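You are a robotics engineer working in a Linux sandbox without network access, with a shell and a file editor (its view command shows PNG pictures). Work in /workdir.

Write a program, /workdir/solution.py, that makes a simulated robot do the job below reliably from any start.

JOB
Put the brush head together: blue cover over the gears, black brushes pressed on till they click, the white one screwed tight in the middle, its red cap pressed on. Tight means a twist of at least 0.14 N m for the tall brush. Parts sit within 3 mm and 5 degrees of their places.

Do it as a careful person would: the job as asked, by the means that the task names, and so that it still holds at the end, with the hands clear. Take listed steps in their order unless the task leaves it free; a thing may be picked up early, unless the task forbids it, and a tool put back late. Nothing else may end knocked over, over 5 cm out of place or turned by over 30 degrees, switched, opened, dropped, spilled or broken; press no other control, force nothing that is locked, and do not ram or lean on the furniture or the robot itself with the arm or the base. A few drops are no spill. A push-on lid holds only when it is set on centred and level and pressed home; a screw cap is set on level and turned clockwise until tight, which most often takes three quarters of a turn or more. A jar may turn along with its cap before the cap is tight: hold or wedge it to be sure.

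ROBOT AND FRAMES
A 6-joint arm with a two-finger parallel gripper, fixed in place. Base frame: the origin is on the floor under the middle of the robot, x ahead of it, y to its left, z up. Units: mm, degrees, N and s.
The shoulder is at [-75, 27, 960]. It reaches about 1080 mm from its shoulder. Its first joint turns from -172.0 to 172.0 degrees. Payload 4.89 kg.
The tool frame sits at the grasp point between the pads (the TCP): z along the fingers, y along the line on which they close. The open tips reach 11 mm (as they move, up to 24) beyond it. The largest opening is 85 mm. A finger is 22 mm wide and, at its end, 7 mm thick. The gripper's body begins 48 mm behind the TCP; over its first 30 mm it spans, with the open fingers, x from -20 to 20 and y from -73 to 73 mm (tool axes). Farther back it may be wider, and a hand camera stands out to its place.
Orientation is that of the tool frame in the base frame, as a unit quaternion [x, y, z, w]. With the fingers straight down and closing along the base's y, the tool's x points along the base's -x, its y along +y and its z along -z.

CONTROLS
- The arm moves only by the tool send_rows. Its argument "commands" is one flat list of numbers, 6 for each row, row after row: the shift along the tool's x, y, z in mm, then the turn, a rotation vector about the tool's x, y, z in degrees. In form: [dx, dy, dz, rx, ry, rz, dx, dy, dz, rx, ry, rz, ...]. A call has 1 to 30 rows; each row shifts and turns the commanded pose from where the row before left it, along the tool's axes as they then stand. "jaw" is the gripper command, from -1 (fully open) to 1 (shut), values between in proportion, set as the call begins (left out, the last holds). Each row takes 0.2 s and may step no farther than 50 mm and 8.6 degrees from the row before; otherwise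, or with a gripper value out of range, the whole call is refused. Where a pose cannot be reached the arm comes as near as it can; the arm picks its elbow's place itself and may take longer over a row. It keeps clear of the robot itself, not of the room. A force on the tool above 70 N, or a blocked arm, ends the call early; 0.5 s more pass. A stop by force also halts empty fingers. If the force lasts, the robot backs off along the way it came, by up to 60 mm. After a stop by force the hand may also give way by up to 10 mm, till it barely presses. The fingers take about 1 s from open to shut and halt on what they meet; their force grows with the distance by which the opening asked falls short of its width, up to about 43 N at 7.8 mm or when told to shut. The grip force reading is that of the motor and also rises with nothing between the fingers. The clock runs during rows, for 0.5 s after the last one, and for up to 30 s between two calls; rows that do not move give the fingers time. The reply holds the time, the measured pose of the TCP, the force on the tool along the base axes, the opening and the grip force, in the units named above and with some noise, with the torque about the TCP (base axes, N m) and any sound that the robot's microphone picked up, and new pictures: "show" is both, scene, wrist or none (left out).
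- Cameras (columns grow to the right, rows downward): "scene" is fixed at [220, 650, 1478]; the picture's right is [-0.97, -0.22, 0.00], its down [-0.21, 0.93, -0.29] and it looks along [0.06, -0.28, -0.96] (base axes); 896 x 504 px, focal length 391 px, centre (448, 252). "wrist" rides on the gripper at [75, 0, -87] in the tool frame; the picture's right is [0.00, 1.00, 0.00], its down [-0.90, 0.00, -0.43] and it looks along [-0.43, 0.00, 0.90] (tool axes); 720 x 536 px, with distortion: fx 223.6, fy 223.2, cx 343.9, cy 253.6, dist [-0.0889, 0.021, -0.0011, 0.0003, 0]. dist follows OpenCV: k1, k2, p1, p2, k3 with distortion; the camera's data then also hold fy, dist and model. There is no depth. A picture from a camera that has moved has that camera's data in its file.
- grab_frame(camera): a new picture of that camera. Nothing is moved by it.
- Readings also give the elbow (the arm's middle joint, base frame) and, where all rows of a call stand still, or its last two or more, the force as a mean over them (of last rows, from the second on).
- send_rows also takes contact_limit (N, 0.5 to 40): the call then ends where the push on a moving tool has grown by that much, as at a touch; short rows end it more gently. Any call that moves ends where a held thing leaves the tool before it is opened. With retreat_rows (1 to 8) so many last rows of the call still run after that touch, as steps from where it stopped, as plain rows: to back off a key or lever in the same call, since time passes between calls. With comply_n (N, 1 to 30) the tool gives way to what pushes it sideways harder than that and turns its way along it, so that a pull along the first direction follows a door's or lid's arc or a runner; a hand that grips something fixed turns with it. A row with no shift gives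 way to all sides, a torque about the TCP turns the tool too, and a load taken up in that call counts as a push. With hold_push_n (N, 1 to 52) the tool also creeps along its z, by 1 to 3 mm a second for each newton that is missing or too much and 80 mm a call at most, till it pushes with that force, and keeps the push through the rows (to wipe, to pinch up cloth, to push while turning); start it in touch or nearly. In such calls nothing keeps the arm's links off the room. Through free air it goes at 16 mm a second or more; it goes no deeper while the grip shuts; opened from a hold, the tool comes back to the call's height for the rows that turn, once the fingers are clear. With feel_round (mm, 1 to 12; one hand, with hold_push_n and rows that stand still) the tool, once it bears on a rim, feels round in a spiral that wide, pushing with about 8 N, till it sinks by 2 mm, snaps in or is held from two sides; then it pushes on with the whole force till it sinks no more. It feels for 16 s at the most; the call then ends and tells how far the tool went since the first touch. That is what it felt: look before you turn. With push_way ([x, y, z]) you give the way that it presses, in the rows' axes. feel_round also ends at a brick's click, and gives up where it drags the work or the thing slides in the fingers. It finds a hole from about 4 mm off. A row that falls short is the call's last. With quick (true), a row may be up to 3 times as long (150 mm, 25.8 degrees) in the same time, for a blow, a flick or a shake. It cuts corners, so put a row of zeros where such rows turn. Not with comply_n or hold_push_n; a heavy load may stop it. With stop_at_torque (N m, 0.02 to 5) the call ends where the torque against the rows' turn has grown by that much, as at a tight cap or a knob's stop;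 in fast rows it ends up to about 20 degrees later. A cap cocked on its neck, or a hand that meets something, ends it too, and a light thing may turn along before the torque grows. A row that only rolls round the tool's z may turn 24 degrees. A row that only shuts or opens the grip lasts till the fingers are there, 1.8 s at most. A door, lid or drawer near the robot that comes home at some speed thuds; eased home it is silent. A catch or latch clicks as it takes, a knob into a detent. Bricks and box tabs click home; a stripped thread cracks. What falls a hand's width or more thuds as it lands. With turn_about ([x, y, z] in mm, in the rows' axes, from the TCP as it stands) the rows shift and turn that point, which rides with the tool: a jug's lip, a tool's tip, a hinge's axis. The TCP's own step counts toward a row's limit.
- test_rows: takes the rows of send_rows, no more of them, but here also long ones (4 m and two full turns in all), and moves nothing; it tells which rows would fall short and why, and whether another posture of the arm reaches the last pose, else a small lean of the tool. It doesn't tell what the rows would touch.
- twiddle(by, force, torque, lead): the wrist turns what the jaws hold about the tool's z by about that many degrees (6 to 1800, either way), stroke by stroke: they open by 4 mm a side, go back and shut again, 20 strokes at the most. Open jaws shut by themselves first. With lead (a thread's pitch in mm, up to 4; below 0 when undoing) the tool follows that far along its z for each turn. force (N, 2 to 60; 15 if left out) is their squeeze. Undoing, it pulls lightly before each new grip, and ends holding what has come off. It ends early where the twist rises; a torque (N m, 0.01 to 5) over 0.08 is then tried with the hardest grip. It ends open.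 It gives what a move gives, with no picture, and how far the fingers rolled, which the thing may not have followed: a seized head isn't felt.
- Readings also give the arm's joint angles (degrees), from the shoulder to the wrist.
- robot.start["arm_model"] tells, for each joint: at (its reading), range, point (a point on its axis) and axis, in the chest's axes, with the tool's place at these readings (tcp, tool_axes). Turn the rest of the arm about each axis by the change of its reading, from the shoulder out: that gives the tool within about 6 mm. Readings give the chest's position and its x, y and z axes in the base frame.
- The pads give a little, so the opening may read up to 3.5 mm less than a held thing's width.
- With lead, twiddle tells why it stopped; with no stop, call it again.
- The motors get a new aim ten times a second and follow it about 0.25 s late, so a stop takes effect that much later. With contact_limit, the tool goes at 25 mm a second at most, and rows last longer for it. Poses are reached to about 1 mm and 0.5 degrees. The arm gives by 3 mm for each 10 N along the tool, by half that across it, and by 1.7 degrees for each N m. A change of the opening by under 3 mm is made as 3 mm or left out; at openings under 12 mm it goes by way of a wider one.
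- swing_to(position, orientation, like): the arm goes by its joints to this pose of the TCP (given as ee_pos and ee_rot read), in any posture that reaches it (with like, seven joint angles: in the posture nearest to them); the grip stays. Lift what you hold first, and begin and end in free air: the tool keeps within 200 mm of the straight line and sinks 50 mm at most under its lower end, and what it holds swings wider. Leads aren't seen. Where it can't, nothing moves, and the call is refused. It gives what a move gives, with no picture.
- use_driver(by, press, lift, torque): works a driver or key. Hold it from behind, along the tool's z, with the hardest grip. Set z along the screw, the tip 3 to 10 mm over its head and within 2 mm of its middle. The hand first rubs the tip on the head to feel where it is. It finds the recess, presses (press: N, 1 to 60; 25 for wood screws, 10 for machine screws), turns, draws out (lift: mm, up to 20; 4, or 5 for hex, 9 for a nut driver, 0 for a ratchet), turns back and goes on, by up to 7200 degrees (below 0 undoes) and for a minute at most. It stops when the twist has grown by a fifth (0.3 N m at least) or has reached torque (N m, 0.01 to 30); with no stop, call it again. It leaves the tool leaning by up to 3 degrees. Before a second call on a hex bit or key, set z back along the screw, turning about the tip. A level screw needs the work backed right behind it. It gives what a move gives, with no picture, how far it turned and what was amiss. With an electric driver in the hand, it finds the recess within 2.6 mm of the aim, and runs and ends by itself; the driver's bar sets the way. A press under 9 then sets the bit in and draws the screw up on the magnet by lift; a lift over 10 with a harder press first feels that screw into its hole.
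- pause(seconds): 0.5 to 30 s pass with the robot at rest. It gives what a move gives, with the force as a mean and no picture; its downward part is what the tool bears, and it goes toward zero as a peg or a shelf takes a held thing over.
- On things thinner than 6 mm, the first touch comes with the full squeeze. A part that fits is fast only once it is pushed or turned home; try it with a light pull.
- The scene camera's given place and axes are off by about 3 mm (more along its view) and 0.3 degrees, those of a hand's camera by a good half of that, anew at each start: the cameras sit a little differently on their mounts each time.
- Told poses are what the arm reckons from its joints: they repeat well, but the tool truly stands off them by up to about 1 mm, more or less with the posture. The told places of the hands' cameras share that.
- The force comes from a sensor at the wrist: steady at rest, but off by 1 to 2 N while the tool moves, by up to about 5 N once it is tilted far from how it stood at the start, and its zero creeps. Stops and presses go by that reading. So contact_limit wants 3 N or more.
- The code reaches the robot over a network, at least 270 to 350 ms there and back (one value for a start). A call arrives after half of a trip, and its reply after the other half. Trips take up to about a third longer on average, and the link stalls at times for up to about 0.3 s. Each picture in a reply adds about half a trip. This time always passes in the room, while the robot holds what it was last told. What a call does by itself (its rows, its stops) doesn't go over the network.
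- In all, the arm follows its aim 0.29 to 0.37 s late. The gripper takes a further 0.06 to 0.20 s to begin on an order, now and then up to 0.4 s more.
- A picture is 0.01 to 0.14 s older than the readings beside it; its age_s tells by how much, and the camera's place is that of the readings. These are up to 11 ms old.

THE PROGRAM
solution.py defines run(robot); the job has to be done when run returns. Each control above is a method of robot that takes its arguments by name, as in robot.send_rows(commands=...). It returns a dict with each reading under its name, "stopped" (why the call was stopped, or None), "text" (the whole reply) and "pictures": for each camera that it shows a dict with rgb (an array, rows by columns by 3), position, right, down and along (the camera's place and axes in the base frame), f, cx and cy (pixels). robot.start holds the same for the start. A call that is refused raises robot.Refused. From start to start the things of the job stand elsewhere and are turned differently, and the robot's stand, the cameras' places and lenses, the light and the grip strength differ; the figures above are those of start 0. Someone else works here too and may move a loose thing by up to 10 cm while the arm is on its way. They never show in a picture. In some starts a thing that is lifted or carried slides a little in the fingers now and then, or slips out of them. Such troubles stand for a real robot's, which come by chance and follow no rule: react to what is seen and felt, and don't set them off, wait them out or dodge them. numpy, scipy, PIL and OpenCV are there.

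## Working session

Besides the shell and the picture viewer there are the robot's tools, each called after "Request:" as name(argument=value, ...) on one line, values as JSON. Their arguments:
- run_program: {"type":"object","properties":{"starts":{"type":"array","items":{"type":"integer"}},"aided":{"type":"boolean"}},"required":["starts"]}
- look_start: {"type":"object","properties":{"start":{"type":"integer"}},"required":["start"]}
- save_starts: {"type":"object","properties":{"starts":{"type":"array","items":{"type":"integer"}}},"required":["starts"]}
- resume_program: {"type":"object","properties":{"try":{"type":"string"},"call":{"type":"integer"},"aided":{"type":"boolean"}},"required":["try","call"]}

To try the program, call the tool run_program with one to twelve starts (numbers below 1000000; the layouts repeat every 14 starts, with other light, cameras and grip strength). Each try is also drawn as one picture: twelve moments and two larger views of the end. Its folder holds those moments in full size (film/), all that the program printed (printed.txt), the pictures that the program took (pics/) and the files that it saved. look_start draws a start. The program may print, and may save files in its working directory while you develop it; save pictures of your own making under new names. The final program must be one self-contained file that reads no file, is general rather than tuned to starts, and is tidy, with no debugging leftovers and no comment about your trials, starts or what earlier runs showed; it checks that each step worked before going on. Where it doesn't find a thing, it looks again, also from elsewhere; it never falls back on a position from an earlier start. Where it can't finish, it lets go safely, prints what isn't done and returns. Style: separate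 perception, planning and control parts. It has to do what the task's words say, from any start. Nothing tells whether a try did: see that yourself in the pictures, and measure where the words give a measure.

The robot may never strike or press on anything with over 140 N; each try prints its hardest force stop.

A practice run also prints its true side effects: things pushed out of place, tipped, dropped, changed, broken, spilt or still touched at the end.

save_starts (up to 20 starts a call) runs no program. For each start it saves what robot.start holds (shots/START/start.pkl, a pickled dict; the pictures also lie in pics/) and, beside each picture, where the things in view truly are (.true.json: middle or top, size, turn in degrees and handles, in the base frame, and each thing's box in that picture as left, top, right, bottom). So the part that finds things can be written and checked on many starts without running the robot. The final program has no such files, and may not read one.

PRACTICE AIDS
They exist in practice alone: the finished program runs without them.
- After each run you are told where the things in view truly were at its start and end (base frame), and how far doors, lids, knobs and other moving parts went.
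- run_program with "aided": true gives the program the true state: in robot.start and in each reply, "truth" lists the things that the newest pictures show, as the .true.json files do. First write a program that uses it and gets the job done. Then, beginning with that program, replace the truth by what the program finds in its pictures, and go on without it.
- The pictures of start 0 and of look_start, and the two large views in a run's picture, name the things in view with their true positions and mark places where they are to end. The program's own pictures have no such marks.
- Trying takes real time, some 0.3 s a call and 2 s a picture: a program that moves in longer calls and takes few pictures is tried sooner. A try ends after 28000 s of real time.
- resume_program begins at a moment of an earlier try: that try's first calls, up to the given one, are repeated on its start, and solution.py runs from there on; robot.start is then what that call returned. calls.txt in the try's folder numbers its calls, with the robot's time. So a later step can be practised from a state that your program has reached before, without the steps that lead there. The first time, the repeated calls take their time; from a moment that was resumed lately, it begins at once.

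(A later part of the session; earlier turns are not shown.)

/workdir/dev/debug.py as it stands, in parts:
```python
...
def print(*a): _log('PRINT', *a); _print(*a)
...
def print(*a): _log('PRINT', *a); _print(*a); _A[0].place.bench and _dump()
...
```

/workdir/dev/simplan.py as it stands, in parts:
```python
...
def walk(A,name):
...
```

```bash
cd /workdir && sed -n 830,1280p solution.py
```

```text
                           [wrist + share * SIDE_STEP * side for share in (-0.1, 0.5, 1)], hand])
        own = (np.linalg.norm(centres[:, None] - links[:-3], axis=2) - self.hand[:, 3:]).min() - 60
        body = UPPER_ARM * np.radians(joints[1] - np.interp(joints[0], *LEAN_LIMIT))
        balls = [np.column_stack([centres, self.hand[:, 3]]), np.column_stack([links, np.full(len(links), 64)])]
        return min(own, body, self.gap(np.vstack(balls)))

    def worst(self, poses):
        """The least clearance along a short series of poses; -inf if the arm can't follow it."""
        joints = [joints_for(tool) for tool in poses]
        if not all(within_limits(q) for q in joints) or abs(np.diff(joints, axis=0)).max(initial=0) > 45:
            return -np.inf
        return min(self.clearance(q) for q in joints)


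# ---- Routes ---------------------------------------------------------------------------

def joint_path(corners):
    """Postures close together on the straight lines from corner to corner."""
    counts = abs(np.diff(corners, axis=0) * [1, 1, 0.7, 0.35, 0.35, 0.25]).max(1).astype(int) + 5
    legs = [np.linspace(a, b, count + 1)[1:] for a, b, count in zip(corners, corners[1:], counts)]
    return np.vstack([corners[0], *legs])


def straight_ways(first, last, centre):
    """Ways on which the point centre of the tool frame goes straight, lifted more and more."""
    tools = [arm_frames(joints)[0] for joints in joint_path([first, last])]
    shares = np.linspace(0, 1, len(tools))[:, None]
    hump = np.sin(np.pi / 2 * np.minimum(1, 3.5 * np.minimum(shares, 1 - shares)))
    for lift in (0, 30, 60, 100, 150, 210):
        line = np.linspace(apply(tools[0], centre), apply(tools[-1], centre), len(tools)) + lift * hump * Z
        yield [joints_for(moved(tool, point - apply(tool, centre))) for tool, point in zip(tools, line)]


def detours(first, last):
    """Ways of the joints through two postures picked at random, with the upper arm raised more and more."""
    random = np.random.default_rng(0)
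    for spread in np.linspace(0.1, 1.6, 800):
        between = first + np.sort(random.uniform(0, 1, (2, 6)), axis=0) * (last - first)
        between += spread * random.normal((0, -14, 0, 0, 0, 0), (5, 7, 12, 25, 20, 10), (2, 6))
        yield joint_path([first, *between, last])


def routes(room, start, goal, centre):
    """Series of poses that lead from one free pose to another, the plainest first."""
    first, last = joints_for(start), joints_for(goal)
    if first is None or last is None:
        return
    low, high = np.minimum.reduce([first, last, JOINT_LOW]) - 1, np.maximum.reduce([first, last, JOINT_HIGH]) + 1
    at_start, at_goal = room.clearance(first), room.clearance(last)
    for way in itertools.chain(straight_ways(first, last, centre), detours(first, last)):
        if any(joints is None for joints in way):
            continue
        if np.any((way < low) | (way > high)) or abs(np.diff(way, axis=0)).max() > 25:
            continue
        steps = np.arange(len(way))
        needed = np.minimum(at_start + 2 * steps, at_goal + 2 * steps[::-1]).clip(max=15) - 1
        if all(room.clearance(way[i]) >= needed[i] for i in np.argsort(-steps % 7, kind="stable")):
            yield [arm_frames(joints)[0] for joints in way[1:]]


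def travel(start, goal):
    """The largest turn of a joint between two poses."""
    first, last = joints_for(start), joints_for(goal)
    return np.inf if first is None or last is None else abs(last - first).max()


def crowding(clearance, least):
    """The cost of a clearance."""
    return np.inf if clearance < least else 6 * max(0, 1 - clearance / 14) ** 2


# ---- Places to look from --------------------------------------------------------------

def camera_at(eye, forward, heading):
    """The tool pose that has the camera at eye, its side of the hand toward heading (degrees)."""
    return aimed(eye, forward, turn(Z, heading)[:3, 0]) @ pose(-CAMERA_IN_TOOL)


def lookouts(target, away, lean, bearing, headings):
    """Tool poses with the camera aimed at the target, leaning from straight above toward bearing."""
    way = (turn(Z, bearing) @ turn(Y, lean))[:3, 2]
    return [camera_at(np.asarray(target) + away * way, -way, heading) for heading in headings]


def sweep(shift=0):
    """Poses that survey the bench from end to end, each with stand-ins that lean further."""
    stops = [(500, 50, -8), (560, 210, 0), (480, 340, 0), (560, 470, 0), (470, 590, 8), (510, 720, 24)]
    return [[camera_at((x + shift - 3 * extra, y - 3 * extra, 1110 + extra), turn(X, lean + extra)[:3, :3] @ -Z, -90)
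             for extra in (0, 8, 16)] for x, y, lean in stops]


# ---- Grasps ---------------------------------------------------------------------------

# hold: the tool's pose in the part's frame; width: what the jaws meet; opening: on the way in.
Grasp = namedtuple("Grasp", "hold width opening cost")
Plan = namedtuple("Plan", "cost part grasp place aside", defaults=[False])

APPROACH, LIFT = 60, 55
AWKWARD, CRAMPED = 8, 30     # costs from which on a plan counts as such


def top_hold(kind, slant, bearing):
    """The hand on the top of a round part, slanted off its axis, the camera toward its lower end.

    The lowest corner of the pads stays above a brush's bristles and above the cap's rim.
    """
    floor = -9 if kind is CAP else kind.drums[0].high + 4.5
    tool = turn(Y, slant) @ aimed((0, 0, 0), -Z, X)
    corner = np.array([22 * np.cos(np.radians(slant)) - 11, 0, floor])
    return turn(Z, bearing) @ moved(tool, corner - apply(tool, (11, 0, fingertip(25))))


def fin_hold(across, slant):
    """The hand on the cover's fin at +x, slanted about the closing line, the camera on top."""
    tool = turn(Z, across) @ turn(Y, slant) @ aimed((0, 0, 0), -Z, -X)
    sine, cosine = np.sin(np.radians(slant)), np.cos(np.radians(slant))
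    lowest = turn(Z, across)[:3, 0] * (11 * cosine - 3 * sine) + (FIN_MIDDLE[0], 0, 2.5)
    return moved(tool, lowest - apply(tool, (-11, 0, fingertip(25))))


def from_above(found, where, most=70):
    """The grasps that come at a part from above, the better ones first."""
    leans = [angle_between((where @ grasp.hold)[:3, 2], -Z) for grasp in found]
    found = [grasp._replace(cost=grasp.cost + max(0, lean - 40) / 25)
             for grasp, lean in zip(found, leans) if lean < most]
    return sorted(found, key=lambda grasp: grasp.cost)


def mounting_grasps(kind, where):
    """The ways to hold a part by its top so that it can be set on its seat."""
    if kind is COVER:
        sides = ((90, 30, 0), (270, 30, 0), (0, 8, 0.4))
        slants = [(0, slant) for slant in (0, 12, 24, 36, 46, 56)] + [(180, slant) for slant in (0, 12, 24, 36)]
        return from_above([Grasp(turn(Z, fin) @ fin_hold(across, slant) @ turn(Z, flip), width, width + 18,
                                 extra + slant / 30 + flip / 600)
                           for fin in (0, 180) for across, width, extra in sides for flip, slant in slants], where)
    width, slants = (30, (0, 15, 30, 45, 60)) if kind is CAP else (22, (55, 45, 65, 78, 90))
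    top = bearing_of(where[2, :3])
    return from_above([Grasp(top_hold(kind, slant, top + roll), width, width + spare, 0.35 * rank + extra)
                       for rank, slant in enumerate(slants) for roll in range(-180, 180, 15)
                       for spare, extra in ((22, 0), (11, 1))], where)


def side_grasps(kind, where):
    """The ways to hold a part anywhere, good only for laying it down elsewhere."""
    if kind is COVER:
        return mounting_grasps(kind, where)
    found, top, bites = [], bearing_of(where[2, :3]), ((9, 14, 0), (5, 9, 1))
    for drum in kind.drums[:2]:
        width, inset = 2 * drum.radius, min(12, (drum.high - drum.low) / 4)
        rest = [post(pose(), other.radius, other.low, other.high) for other in kind.drums if other is not drum]
        heights = np.linspace(drum.low + inset, drum.high - inset, int((drum.high - drum.low) / 25) + 2)
        for height, slant, (depth, spare, extra) in itertools.product(heights, (90, 65, 115, 135), bites):
            tool = moved(turn(Y, slant) @ aimed((0, 0, 0), -Z, X) @ pose((depth - fingertip(width)) * Z), height * Z)
            fingers = finger_balls(width)
            if rest and Room(rest, width).gap(np.column_stack([apply(tool, fingers[:, :3]), fingers[:, 3]])) < 3:
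                continue
            found += [Grasp(turn(Z, top + roll) @ tool @ turn(Z, flip), width, width + spare,
                            (abs(height) + abs(slant - 90) + abs(roll) / 2) / 50 + extra)
                      for roll, flip in itertools.product(range(-180, 180, 12), (0, 180))]
    return from_above(found, where, 66)


def pick_poses(tool):
    return [tool @ pose(-share * APPROACH * Z) for share in (1, 0.6, 0.3, 0.12, 0)] + [
        moved(tool, share * LIFT * Z) for share in (0.2, 0.5, 1)]


def picking_cost(clearance):
    """A pick with next to no clearance is a last resort."""
    return crowding(clearance, -1) + CRAMPED * (clearance < 1.5)


def strain(tool):
    """The cost of a posture near the arm's limits."""
    joints = joints_for(tool)
    return (max(0, 30 - joints[2]) + max(0, abs(joints[4] - 90) - 45) + max(0, abs(joints[5]) - 150)) / 15


def choose_place(seat, room, hold, start, least=3):
    """The best of a seat's equivalent places for a part held like this: (cost, place)."""
    best = (np.inf, None)
    for yaw in range(0, 360, 90 if seat.kind is COVER else 15):
        place = seat.pose @ turn(Z, yaw)
        tool = place @ hold
        poses = [moved(tool, share * seat.entry * Z) for share in (1, 0.5, 0)] + [tool @ pose(-35 * Z)]
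        cost = crowding(room.worst(poses), least)
        if cost < np.inf:
            cost += strain(poses[0]) + travel(start, poses[0]) / 90
            best = min(best, (cost, place), key=lambda option: option[0])
    return best


def laid(kind, spot, yaw, hold):
    """A part held like this and laid on a spot of the bench: its pose, and an easy pose to take it again."""
    if kind is COVER:
        place = moved(turn(Z, yaw), spot + COVER_THICKNESS * Z)
        return place, place @ turn(Z, 0 if hold[0, 3] > 0 else 180) @ fin_hold(90, 12)
    lying = aimed(spot + kind.drums[0].radius * Z, turn(Z, yaw)[:3, 0], Z)
    return lying @ turn(Z, -bearing_of(-hold[:3, 2])), lying @ top_hold(kind, 55, 0)


def choose_spot(kind, bench, room, hold, start):
    """The nearest clear spot on the bench to lay a part held like this: (cost, place)."""
    spots = [np.array([x, y, BENCH_TOP]) for x in np.arange(bench.front + 90, bench.back - 70, 35)
             for y in np.arange(bench.end + 120, 900 if kind is COVER else 780, 35)]
    for spot in sorted(spots, key=lambda spot: np.linalg.norm(spot - start[:3, 3])):
        options = [laid(kind, spot, yaw, hold) for yaw in range(0, 360, 30)]
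        for place, again in sorted(options, key=lambda option: travel(start, option[0] @ hold)):
            if (room.gap(part_balls(kind, place), skip=1) > (38 if kind is CAP else 15)
                    and room.worst([moved(again, rise * Z) for rise in (20, 20 + LIFT)]) > 20
                    and room.worst([again @ pose(-APPROACH * Z)]) > 20 and room.worst(pick_poses(place @ hold)) > 1.5):
                return 1, place
    return np.inf, None


def choose_grasp(part, grasps, others, destination, start, failed):
    """The best plan to take a part somewhere, unlike the tool poses that have failed, or None.

    destination(room, hold, start) gives the cost and the place for the part.
    """
    best, rooms = Plan(np.inf, part, None, None), {}
    for grasp in grasps(part.kind, part.pose):
        if grasp.cost + 1 >= best.cost:
            break
        tool = part.pose @ grasp.hold
        openings = (grasp.width, grasp.opening)
        room = rooms.get(openings) or rooms.setdefault(openings, Room(others, openings))
        cost = grasp.cost + 3 * sum(np.linalg.norm(step_between(tool, other)) < 20 for other in failed)
        if cost + 1 + picking_cost(room.worst([tool])) >= best.cost:
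            continue
        cost += picking_cost(room.worst(pick_poses(tool)))
        if cost + 1 < best.cost:
            extra, place = destination(room, grasp.hold, tool)
            cost += extra + strain(moved(tool, LIFT * Z)) + travel(start, tool) / 400
            best = min(best, Plan(cost, part, grasp, place), key=lambda plan: plan.cost)
    return best if best.grasp else None


def choose_press(room, top, start):
    """The pose that puts the shut fingertips on a point from above, or None."""
    options = []
    for slant, bearing in itertools.product((0, 15, 30, 45), range(0, 360, 15)):
        tool = turn(Z, bearing) @ turn(Y, slant) @ aimed((0, 0, 0), -Z, X)
        tool = moved(tool, top - apply(tool, (11 if slant else 0, 0, fingertip(0))))
        cost = crowding(room.worst([moved(tool, rise * Z) for rise in (25, -12)]), 0)
        if cost < np.inf:
            options.append((cost + strain(tool) + slant / 60 + travel(start, tool) / 60, tool))
    return min(options, key=lambda option: option[0], default=(0, None))[1]


def choose_stroke(room, brush, start):
    """How to hold the mounted white brush for clockwise strokes: (hold, degrees a stroke) or None."""
    for slant, stroke in ((0, 120), (15, 120), (15, 90), (28, 90), (28, 60), (40, 60)):
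        options = []
        for bearing in range(0, 360, 15):
            hold = top_hold(WHITE, slant, bearing)
            poses = [brush @ turn(Z, -angle) @ hold for angle in np.linspace(0, stroke, 5)]
            if min(room.worst(poses), room.worst([moved(poses[0], 50 * Z), poses[0]])) > 4:
                options.append((max(strain(tool) for tool in poses) + travel(start, poses[0]) / 200, hold))
        if options:
            return min(options, key=lambda option: option[0])[1], stroke
    return None


# ---- Seats ----------------------------------------------------------------------------

# Heights over the final pose. entry: where the part can come in sideways; mouth: where it first
# can meet a spindle or pin; slack: the most at which a part that has slid on comes to rest.
Seat = namedtuple("Seat", "kind pose entry mouth slack")


def seats(drive):
    """All seats in the drive's frame and in the order of assembly, far black brushes first."""
    def above(place, height):
        return pose(place + (height - GEAR_TOP) * Z)

    spindles = sorted(SPINDLES[1:], key=lambda place: -np.linalg.norm(apply(drive, place) - SHOULDER))
    return [Seat(COVER, above(SPINDLES[0], COVER_SEAT), 75, 39, 3.5),
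            *(Seat(BLACK, above(place, BRUSH_SEAT + 74), 65, 32, 8) for place in spindles),
            Seat(WHITE, above(SPINDLES[0], BRUSH_SEAT + 98), 175, 20, 12),
            Seat(CAP, above(SPINDLES[0], CAP_SEAT + 12), 40, 12, 6.5)]


def rests_on(part, seat):
    off = part.pose[:3, 3] - seat.pose[:3, 3]
    return (part.kind is not COVER and np.hypot(*off[:2]) < 6 and -5 < off[2] < seat.slack + 2
            and angle_between(part.pose[:3, 2], Z) < (25 if part.kind is CAP else 6))


def lies_on_drive(part, drive):
    balls = part_balls(part.kind, inverse(drive) @ part.pose)
    return bool(np.any((abs(balls[:, :2]).max(1) < COVER_HALF) & (balls[:, 2] > 0)))


# ======================================================================================
# Control
# ======================================================================================

class Setback(Exception):
    """A step did not go as planned."""


class DeadEnd(Setback):
    """A step failed in a way that trying again won't mend."""


class Arm:
    """Moves the tool and keeps the newest readings."""

    STILL = np.zeros(6)

    def __init__(self, robot):
        self.robot = robot
        self.clicks = 0
        self._read(robot.start)

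    def _read(self, reply):
        self.tool = pose(reply["ee_pos"], Rotation.from_quat(reply["ee_rot"]).as_matrix())
        self.opening = reply["opening"]
        self.force = np.array(reply.get("mean force", reply["force"]), float)
        self.torque = np.array(reply["wrist_torque"], float)
        self.stopped = reply.get("stopped")
        sounds = [line for line in reply.get("text", "").splitlines() if line.startswith("heard")]
        self.clicks += any("snap" in line or "click" in line for line in sounds)

    def send(self, rows, **options):
        """Send rows; returns whether they ran to their end."""
        for first in range(0, len(rows), 30):
            commands = [float(value) for value in np.ravel(rows[first:first + 30])]
            self._read(self.robot.send_rows(commands=commands, **options))
            if self.stopped and "left the tool" in self.stopped:
                raise Setback("it slipped out of the fingers")
            if self.stopped:
                return False
        return True

    def _rows(self, poses, pace):
        """Rows through the poses, each of at most pace mm and 8 degrees."""
        def size(a, b):
            step = step_between(a, b)
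            return max(np.linalg.norm(step[:3]) / pace, np.linalg.norm(step[3:]) / 8)

        rows, here = [], self.tool
        for index, goal in enumerate(poses):
            if index + 1 < len(poses) and size(here, poses[index + 1]) <= 1:
                continue
            count, step = int(size(here, goal)) + 1, step_between(here, goal)
            stops = [here @ screw(step * share) for share in np.linspace(0, 1, count + 1)]
            rows += [step_between(a, b) for a, b in zip(stops, stops[1:])]
            here = goal
        return rows

    def can_follow(self, poses):
        """Ask the robot, without moving, whether it reaches all along a way."""
        stops = [self.tool, *poses[::-(len(poses) // 30 + 1)][::-1]]
        rows = [step_between(a, b) for a, b in zip(stops, stops[1:])]
        return "fall short" not in self.robot.test_rows(commands=np.ravel(rows).tolist())["text"]

    def follow(self, poses, pace=40):
        """Go through free air and come to rest."""
        if not self.send(self._rows(poses, pace) + [self.STILL] * 2):
            raise Setback(self.stopped)
        miss = step_between(self.tool, poses[-1])
        if np.linalg.norm(miss[:3]) > 6 or np.linalg.norm(miss[3:]) > 3:
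            raise Setback("the arm fell short of its goal")

    def feel(self, goal, limit, pace=2):
        """Go straight toward a pose till the tool meets something; returns whether it did."""
        return not self.send(self._rows([goal], pace), contact_limit=limit)

    def feel_round(self):
        """Bear down lightly and search in a small spiral for a place where the tool sinks."""
        self.send([self.STILL] * 3, hold_push_n=8, feel_round=5, push_way=(-Z @ self.tool[:3, :3]).tolist())

    def nudge(self, shift):
        """Shift the commanded pose along the base axes, also under load, and read the force."""
        count = int(np.linalg.norm(shift) / 4) + 1
        row = np.r_[np.asarray(shift) @ self.tool[:3, :3] / count, 0, 0, 0]
        self.send([row] * count + [self.STILL] * 3)

    def rest(self):
        self.send([self.STILL] * 3)
        return self.force

    def grip(self, opening):
        self.send([self.STILL] * 3, jaw=float(np.clip(1 - 2 * opening / FULL_OPENING, -1, 1)))

    def unload(self, free):
        """Give way till the force is back at its reading in free air."""
        for _ in range(8):
            push = self.rest() - free
            if np.linalg.norm(push) < 3:
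                return
            self.nudge(push * [0.3, 0.3, 0.45])

    def picture(self):
        return self.robot.grab_frame(camera="wrist")["pictures"]["wrist"]


# ======================================================================================
# The job
# ======================================================================================

NEEDED = {COVER: 1, BLACK: 4, WHITE: 1, CAP: 1}
HOPS = [(0, 0), (3.5, 0), (-3.5, 0), (0, 3.5), (0, -3.5), (7, 0), (-7, 0), (4, 4), (-4, -4), (4, -4), (-4, 4)]
PRESS_FORCE = 56
TIGHT_TORQUE = 0.23
THREAD_PITCH = 1.7
ATTEMPTS = 12


class Workplace:
    """What is known of the bench and the things on it, kept up by looking."""

    def __init__(self, arm):
        self.arm = arm
        self.balance, self.mount = None, np.eye(4)
        self.bench = self.board = self.drive = None
        self.loose, self.mounted, self.views = [], [], []

    def obstacles(self, but=()):
        if self.bench is None:
            return furniture(Bench(280, 280 + BENCH_DEPTH, -30)) + [block((250, -200, 0), (900, 1400, 960))]
        found = furniture(self.bench, self.loose)
        if self.board is not None:
            found += board_solids(self.board)
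        if self.drive is not None:
            found += solids(DRIVE, self.drive)
        for thing in self.loose + self.mounted:
            if not any(thing is other for other in but):
                found += solids(thing.kind, thing.pose)
        return found

    def room(self, load=NO_BALLS):
        return Room(self.obstacles(), self.arm.opening, load)

    def way_to(self, goal, load=NO_BALLS, centre=np.zeros(3)):
        """A free way to a pose that the robot can follow, or None. centre: the point that goes straight."""
        ways = itertools.islice(routes(self.room(load), self.arm.tool, goal, centre), 12)
        return next(filter(self.arm.can_follow, ways), None)

    def go_to_any(self, options):
        """Go to the first of these poses that can be reached; returns whether there was one."""
        room = self.room()
        for goal in options:
            way = room.worst([goal]) > 14 and self.way_to(goal)
            if way:
                self.arm.follow(way)
                return True
        return False
```

```bash
cd /workdir && sed -n 1280,1737p solution.py
```

```text
        return False

    def view(self, hide_mounted=True):
        view = View(self.arm.picture(), self.arm.opening, self.arm.tool, self.balance, self.mount)
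        for seat in self.mounted if hide_mounted else ():
            if seat.kind is not COVER:
                balls = part_balls(seat.kind, seat.pose)
                view.hide(balls[:, :3], balls[:, 3])
        return view

    def forget(self, part):
        self.loose = [thing for thing in self.loose if thing is not part]

    def complete(self):
        return len(self.loose) + len(self.mounted) == sum(NEEDED.values())

    def explore(self):
        """The first survey: find the bench, the drive and the loose parts."""
        shots = []
        for shift in (0, 90, -90):
            for options in sweep(shift):
                if self.go_to_any(options):
                    shots.append((self.arm.picture(), self.arm.opening, self.arm.tool))
            self.balance = grey_balance([shot[0] for shot in shots])
            views = [View(*shot, self.balance) for shot in shots]
            bench = find_bench(views)
            drives = find(DRIVE, views, bench)
            if drives:
                break
        else:
            raise Setback("the drive is nowhere to be seen")
        self.bench, self.drive = bench, drives[0].pose
        self.note(views)
        self.measure_drive(views)
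        self.note(views)
        if not self.complete():
            self.survey(-70, views)

    def measure_drive(self, far_views):
        """Look at the gears with the hand turned all ways: this also tells the camera's offset."""
        home = bearing_of(SHOULDER - self.drive[:3, 3])
        views = list(far_views)
        for heading, side in ((-80, -70), (10, 0), (100, 70), (190, 0)):
            options = [tool for away in (200, 260, 320) for lean, bearing in ((20, side), (25, side / 2), (35, 0))
                       for tool in lookouts(self.drive[:3, 3], away, lean, home + bearing,
                                            (home + 180 + heading, home + 150 + heading))]
            if self.go_to_any(options):
                views.append(self.view())
        self.drive, self.mount = calibrate(self.drive, views)

    def follow_drive(self):
        """See whether the drive, or the cover on it, has shifted; if so, shift all that stands on it."""
        kind, expected = (COVER, self.mounted[0].pose) if self.mounted else (DRIVE, self.drive)
        for found in find(kind, self.look_round(self.drive[:3, 3], 3), self.bench, hints=[expected]):
            x, y, z = apply(inverse(expected), found.pose[:3, 3])
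            yaw = (bearing_of(found.pose[:3, 0]) - bearing_of(expected[:3, 0]) + 45) % 90 - 45
            if found.support > 0.45 and abs(z) < 4 and (np.hypot(x, y) > 4 or abs(yaw) > 3):
                shift = expected @ screw((x, y, 0, 0, 0, yaw)) @ inverse(expected)
                self.drive = shift @ self.drive
                self.mounted = [seat._replace(pose=shift @ seat.pose) for seat in self.mounted]
                return True
        return False

    def note(self, views):
        """Take in what these views show; things that they don't cover are remembered."""
        self.views, before, self.loose = views, self.loose, []
        for kind, needed in NEEDED.items():
            count = needed - sum(seat.kind is kind for seat in self.mounted)
            known = [thing for thing in before if thing.kind is kind]
            hints = [thing.pose for thing in known if sightings(thing, views) > 1]
            found = find(kind, views, self.bench, count, hints, self.mounted) if count else []
            unseen = [thing for thing in known
                      if sightings(thing, views) < 2 and not any(overlap(thing, other) for other in found)]
            self.loose += (found + unseen)[:count]
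        if len(views) > 3:
            self.board = find_board(views, self.bench)

    def survey(self, shift, earlier=()):
        self.arm.grip(FULL_OPENING)
        self.note([*earlier] + [self.view() for options in sweep(shift) if self.go_to_any(options)])

    def look_round(self, point, count=2, close=False):
        """Views of a point from different sides."""
        blockers = Room(furniture(self.bench)[1:] + [solid for seat in self.mounted if seat.kind is not COVER
                                                     for solid in solids(seat.kind, seat.pose)], 0)
        stands = [(270, 22), (300, 8), (300, 38), (370, 22)] + [(190, 42)] * close
        options = [tool for away, lean in stands for bearing in range(0, 360, 45)
                   for tool in lookouts(point, away, lean, bearing, range(0, 360, 90))]
        views = []
        for _ in range(count):
            def cost(tool):
                sight = apply(tool, CAMERA_IN_TOOL) - point
                line = np.column_stack([point + np.linspace(0.1, 1, 12)[:, None] * sight, np.zeros(12)])
                spread = min((angle_between(sight, view.eye - point) for view in views), default=90)
                return (travel(self.arm.tool, tool) / 60 + np.linalg.norm(sight) / 100
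                        + max(0, 45 - blockers.gap(line)) / 10 + max(0, 38 - spread) / 4)

            if self.go_to_any(sorted(options, key=cost)):
                views.append(self.view())
        return views


class Assembler:
    """Takes the parts to their seats, one after the other."""

    def __init__(self, robot):
        self.arm = Arm(robot)
        self.place = Workplace(self.arm)
        self.home = self.arm.tool
        self.part = self.grasp = self.hold = self.gripped = self.held_width = None
        self.failed_holds = []

    # ---- Picking ----

    def best_plan(self, parts, grasps, destination):
        plans = [choose_grasp(part, grasps, self.place.obstacles(but=[part]), destination(part), self.arm.tool,
                              self.failed_holds) for part in parts]
        return min(filter(None, plans), key=lambda plan: plan.cost, default=None)

    def choose(self, seat):
        """The easiest way to take a part to this seat; else to lay one, or what is in the way, aside."""
        loose, drive = self.place.loose, self.place.drive
        parts = [part for part in loose if part.kind is seat.kind]
        for part in parts:
            if rests_on(part, seat):
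                return Plan(0, part, None, seat.pose)
        fallen = [thing for thing in loose if lies_on_drive(thing, drive) and thing.kind is not COVER]
        neighbours = [thing for thing in loose if thing.kind in (BLACK, WHITE)
                      and any(0 < distance(thing.pose, part.pose) < 130 for part in parts)]
        cramped = []
        for group in (fallen, parts, neighbours):
            plan = self.best_plan([part for part in group if part.kind is seat.kind], mounting_grasps,
                                  lambda part: partial(choose_place, seat))
            if not plan or plan.cost >= AWKWARD:
                aside = self.best_plan(group, side_grasps,
                                       lambda part: partial(choose_spot, part.kind, self.place.bench))
                if aside and (not plan or aside.cost + 3 < plan.cost):
                    plan = aside._replace(aside=True)
            if plan and plan.cost < CRAMPED:
                return plan
            cramped.append(plan)
        return next(filter(None, cramped), None)

    def locate(self, seat):
        """A plan for this seat from fresh views: first of where a part was seen, then of the whole bench."""
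        for shift in (None, 0, 80, -80):
            if shift is not None:
                self.place.survey(shift)
            plan = self.choose(seat)
            for _ in range(3):
                known = [plan.part] if plan else [thing for thing in self.place.loose if thing.kind is seat.kind]
                if not known:
                    break
                small = known[0].kind is CAP
                self.place.note(self.place.look_round(known[0].pose[:3, 3], 3 if small else 2, close=small))
                plan = self.choose(seat)
                if not plan:
                    break
                if sightings(plan.part, self.place.views) >= 2:
                    return plan
        raise DeadEnd("none is in sight and within reach")

    def pick(self, plan):
        arm, part, grasp = self.arm, plan.part, plan.grasp
        arm.grip(grasp.opening)
        way = self.place.way_to(pick_poses(part.pose @ grasp.hold)[0])
        if not way:
            self.failed_holds.append(part.pose @ grasp.hold)
            raise Setback("there is no free way to it")
        arm.follow(way)
        view = self.place.view()
        where = fit(part.kind, part.pose, self.place.views + [view], (3, 3, 3, 3, 3, 3), reaches=(4, 3)).pose
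        if fit(part.kind, where, [view], (1, 1, 1, 1, 1, 1), reaches=(4, 3)).support < 0.35:
            raise Setback("it is not where it was")
        tool = where @ grasp.hold
        arm.follow([tool @ pose(-0.8 * APPROACH * Z)])
        arm.feel(tool, 6, pace=4)
        if distance(arm.tool, tool) < 3:
            arm.grip(25 if part.kind is CAP else max(0, grasp.width - 22))
            if grasp.width - 5 < arm.opening < grasp.width + 3:
                self.part, self.grasp, self.held_width = part, grasp, arm.opening
                self.hold = self.gripped = inverse(where) @ arm.tool
                self.place.forget(part)
                self.lift_clear()
                return
            arm.grip(grasp.opening)
        self.failed_holds.append(tool)
        arm.follow([tool @ pose(-APPROACH * Z)], pace=15)
        raise Setback("the fingers did not get hold of it")

    def holding(self):
        return self.part is not None and self.arm.opening > self.held_width - 2.2

    def check_grip(self):
        if not self.holding():
            raise Setback("it slipped out of the fingers")

    def load(self):
        return part_balls(self.part.kind, inverse(self.hold))

    def loaded_way(self, where):
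        """A free way that brings the held part to a pose, or None."""
        return self.place.way_to(where @ self.hold, self.load(), inverse(self.hold)[:3, 3])

    def lift_clear(self):
        """Raise the held part till it is clear of what stands round it."""
        room, start = self.place.room(self.load()), self.arm.tool
        rise = next((rise for rise in range(LIFT, 200, 20) if room.worst([moved(start, rise * Z)]) > 8), LIFT)
        self.arm.feel(moved(start, rise * Z), 20, pace=5)
        self.arm.rest()
        self.check_grip()

    def measure_hold(self):
        """See how the part sits in the fingers."""
        self.check_grip()
        best, slid = fit_held(self.part.kind, self.gripped, self.place.view(hide_mounted=False))
        if best.support > 0.25:
            self.hold = inverse(best.pose) @ self.arm.tool
            self.gripped = self.hold if slid else self.gripped
        return best

    # ---- Setting on ----

    def carry(self, seat):
        """Bring the held part over its seat; returns the place that suits the arm."""
        arm = self.arm
        place = choose_place(seat, self.place.room(), self.hold, arm.tool, least=-2)[1]
        way = place is not None and self.loaded_way(moved(place, seat.entry * Z))
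        if not way:
            raise Setback("there is no free way to its seat")
        arm.follow(way, pace=30)
        return place

    def line_up(self, place, rise):
        """Hold the part upright, this high over a place, correcting for how it sits in the fingers."""
        for _ in range(4):
            self.arm.follow([moved(place, rise * Z) @ self.hold], pace=12)
            self.measure_hold()
            off = step_between(moved(place, rise * Z), self.arm.tool @ inverse(self.hold))
            if np.linalg.norm(off[:3]) < 2.5 and np.linalg.norm(off[3:5]) < 2:
                break
        self.arm.follow([moved(place, rise * Z) @ self.hold], pace=12)

    def height_over(self, seat):
        return (self.arm.tool @ inverse(self.hold))[2, 3] - seat.pose[2, 3]

    def lower(self, seat):
        """Lower the held part till it rests; returns whether it has slid onto its seat."""
        arm, free = self.arm, self.arm.force
        for limit in (5, 7, 9):
            if not arm.feel(moved(arm.tool, -(self.height_over(seat) + 8) * Z), limit):
                self.check_grip()
                raise Setback("its seat is not where it was")
            if not seat.slack < self.height_over(seat) < seat.mouth - 4:
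                break
            arm.unload(free)
        if seat.kind is CAP and seat.slack < self.height_over(seat):
            arm.feel_round()
        self.check_grip()
        seated = self.height_over(seat) < seat.slack
        arm.unload(free)
        return seated

    def set_on(self, seat):
        """Lower the part onto its seat; where it lands on a tip, lift it and try close by."""
        arm = self.arm
        self.line_up(seat.pose, seat.entry)
        ahead = aimed((0, 0, 0), Z, arm.tool[:3, 0] - arm.tool[:3, 2])
        if arm.feel(moved(seat.pose, (seat.mouth + 10) * Z) @ self.hold, 10, pace=5):
            raise Setback("something is in the way over its seat")
        for hop in HOPS:
            self.line_up(moved(seat.pose, apply(ahead, (*hop, 0))), seat.mouth + 10)
            if self.lower(seat):
                return
        raise Setback("it does not slide onto its seat")

    def let_go(self):
        self.arm.grip(min(self.grasp.opening, self.grasp.width + 16))
        self.part = None
        self.arm.follow([self.arm.tool @ pose(-35 * Z), moved(self.arm.tool @ pose(-35 * Z), 20 * Z)], pace=15)

    def lay_down(self, place):
        """Lay the held part down at a place on the bench."""
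        way = self.loaded_way(moved(place, LIFT * Z))
        if way:
            self.arm.follow(way, pace=30)
        self.put_down()

    def put_down(self):
        """Lower the held part till something bears it, and let go."""
        arm, where = self.arm, self.arm.tool @ inverse(self.hold)
        arm.feel(moved(arm.tool, (BENCH_TOP - where[2, 3]) * Z), 4, pace=4)
        self.place.loose.append(self.part._replace(pose=arm.tool @ inverse(self.hold)))
        self.let_go()

    # ---- Making fast ----

    def press(self, seat):
        """Push a part home with the shut fingertips; returns whether it clicked."""
        arm, clicks = self.arm, self.arm.clicks
        top = apply(seat.pose, max(drum.high for drum in seat.kind.drums) * Z)
        others = [thing for thing in self.place.mounted if thing is seat or seat.kind is CAP and thing.kind is WHITE]
        tool = choose_press(Room(self.place.obstacles(but=others), 0), top, arm.tool)
        way = tool is not None and self.place.way_to(moved(tool, 22 * Z))
        if not way:
            raise Setback("there is no room to press it")
        arm.follow(way)
        arm.grip(0)
        free = arm.force
        touched = arm.feel(moved(tool, -8 * Z), 5)
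        for _ in range(25 if touched else 0):
            push = arm.force - free
            if arm.clicks > clicks or push[2] > PRESS_FORCE:
                break
            arm.nudge((0.25 * push[0], 0.25 * push[1], -2.5))
        arm.unload(free)
        arm.follow([moved(tool, 25 * Z)], pace=12)
        if not touched:
            raise Setback("it is not on its seat")
        return arm.clicks > clicks

    def screw_tight(self, seat):
        """Turn the white brush clockwise, stroke by stroke, till it resists hard enough."""
        arm = self.arm
        found = choose_stroke(Room(self.place.obstacles(but=[seat]), 38), seat.pose, arm.tool)
        way = found and self.place.way_to(moved(seat.pose @ found[0], 50 * Z))
        if not way:
            raise Setback("there is no room to turn it")
        hold, stroke = found
        arm.follow(way)
        arm.grip(38)
        rise, squeeze, tight, twist = 3 * THREAD_PITCH, 3.5, 0, 0
        arm.feel(moved(seat.pose @ hold, rise * Z), 6, pace=4)
        for _ in range(int(6 * 360 / stroke)):
            poses = [moved(seat.pose @ turn(Z, -angle) @ hold, max(0, rise - THREAD_PITCH * angle / 360) * Z)
                     for angle in np.linspace(0, 25 if twist > 0.1 else stroke, 17)]
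            arm.follow(poses[:1])
            arm.grip(22 - squeeze)
            if not 19 < arm.opening < 25:
                arm.grip(38)
                raise Setback("it is not on its seat")
            arm.follow(poses)
            loaded = np.r_[arm.force, arm.torque]
            arm.grip(38)
            change = loaded - np.r_[arm.force, arm.torque]
            lever = (arm.tool[:3, 3] - seat.pose[:3, 3]) / 1000
            twist = (change[3:] + np.cross(lever, change[:3]))[2]
            rise = max(0, rise - THREAD_PITCH * stroke / 360)
            tight = tight + 1 if twist > TIGHT_TORQUE else 0
            if tight == 2:
                break
            if 0.1 < twist <= TIGHT_TORQUE:
                squeeze += 0.8
            arm.follow(poses[::-1])
        arm.follow([moved(arm.tool, 50 * Z)], pace=15)
        return tight > 0

    def sits_right(self, seat):
        views = self.place.look_round(seat.pose[:3, 3])
        found = max((fit(COVER, seat.pose @ turn(Z, yaw), views) for yaw in (0, 90)), key=lambda f: f.support)
        off = step_between(seat.pose, found.pose)
        return found.support > 0.4 and np.linalg.norm(off[:3]) < 2.7 and angle_between(found.pose[:3, 2], Z) < 3

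    # ---- The order of work ----

    def make_fast(self, seat):
        if seat.kind is COVER:
            if not self.sits_right(seat):
                raise Setback("it does not sit right")
            return True
        fast = self.screw_tight(seat) if seat.kind is WHITE else self.press(seat) or self.press(seat)
        if not fast and self.place.follow_drive():
            raise Setback("the drive has shifted")
        return fast

    def mount(self, seat, plan):
        """Put a part on its seat and make it fast; returns whether it is known to be fast."""
        clicks = self.arm.clicks
        if plan.grasp:
            self.pick(plan)
            seat = seat._replace(pose=self.carry(seat))
            clicks = self.arm.clicks
            self.set_on(seat)
            self.let_go()
        self.place.forget(plan.part)
        self.place.mounted.append(seat)
        try:
            return (seat.kind in (BLACK, CAP) and self.arm.clicks > clicks) or self.make_fast(seat)
        except Setback:
            self.place.mounted.pop()
            self.place.loose.append(plan.part._replace(pose=seat.pose))
            raise

    def recover(self):
        """After a setback: empty the fingers, and find again what was lost or may have shifted."""
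        arm, place = self.arm, self.place
        arm.rest()
        if self.holding():
            self.failed_holds.append(self.part.pose @ self.hold)
            self.lift_clear()
            self.lay_down(self.part.pose)
        elif self.part:
            self.part, under = None, np.r_[arm.tool[:2, 3], GEAR_TOP]
            arm.feel(moved(arm.tool, 30 * Z), 8, pace=5)
            arm.grip(FULL_OPENING / 2)
            place.note(place.look_round(under, 3))
            if not place.complete():
                place.survey(0)
        place.follow_drive()

    def fill(self, seat_on_drive):
        """Try a seat till a part is on it; returns whether that part is known to be fast."""
        upset = False
        for _ in range(ATTEMPTS):
            try:
                if upset:
                    self.recover()
                    upset = False
                seat = seat_on_drive._replace(pose=self.place.drive @ seat_on_drive.pose)
                plan = self.locate(seat)
                if not plan.aside:
                    return self.mount(seat, plan)
                self.pick(plan)
                self.lay_down(plan.place)
            except DeadEnd:
                raise
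            except (Setback, self.arm.robot.Refused) as setback:
                print(f"{seat_on_drive.kind.name}: {setback}")
                upset = True
        raise DeadEnd("every attempt failed")

    def withdraw(self):
        """Let go of what is held, where it is borne, and take the hand well clear."""
        if self.holding():
            self.put_down()
        self.arm.feel(moved(self.arm.tool, 30 * Z), 8, pace=5)
        if not self.place.go_to_any([self.home, *itertools.chain(*sweep())]):
            raise Setback("there is no free way back")
        self.arm.grip(FULL_OPENING)


def run(robot):
    assembler, undone = Assembler(robot), []
    todo = [kind for kind, count in NEEDED.items() for _ in range(count)]
    try:
        assembler.place.explore()
        for seat in seats(assembler.place.drive):
            if not assembler.fill(seat):
                undone.append(f"{seat.kind.name} is on its seat, but not known to be fast")
            todo.remove(seat.kind)
    except (Setback, robot.Refused) as setback:
        print(f"{todo[0].name}: {setback}; giving up")
    try:
        assembler.withdraw()
    except (Setback, robot.Refused) as setback:
        undone.append(f"the hand may not be clear ({setback})")
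    undone += [f"{kind.name} is not mounted" for kind in todo]
    print("Not done: " + "; ".join(undone) if undone else "The brush head is assembled.")
```

```bash
cd /workdir && python - <<'E'
import ast,re
s=open('solution.py').read()
t=ast.parse(s)
names=set()
for n in ast.walk(t):
    if isinstance(n,(ast.FunctionDef,ast.ClassDef)): names.add(n.name)
for n in t.body:
    if isinstance(n,ast.Assign):
        for x in ast.walk(n.targets[0]):
            if isinstance(x,ast.Name): names.add(x.id)
print([n for n in names if len(re.findall(r'\b'+n+r'\b',s))<2])
E
md5sum solution.py; cp solution.py dev/final_candidate1.py
```

```text
['run']
4c600d7fb5c66ee53991eb2502fa3df4  solution.py
```

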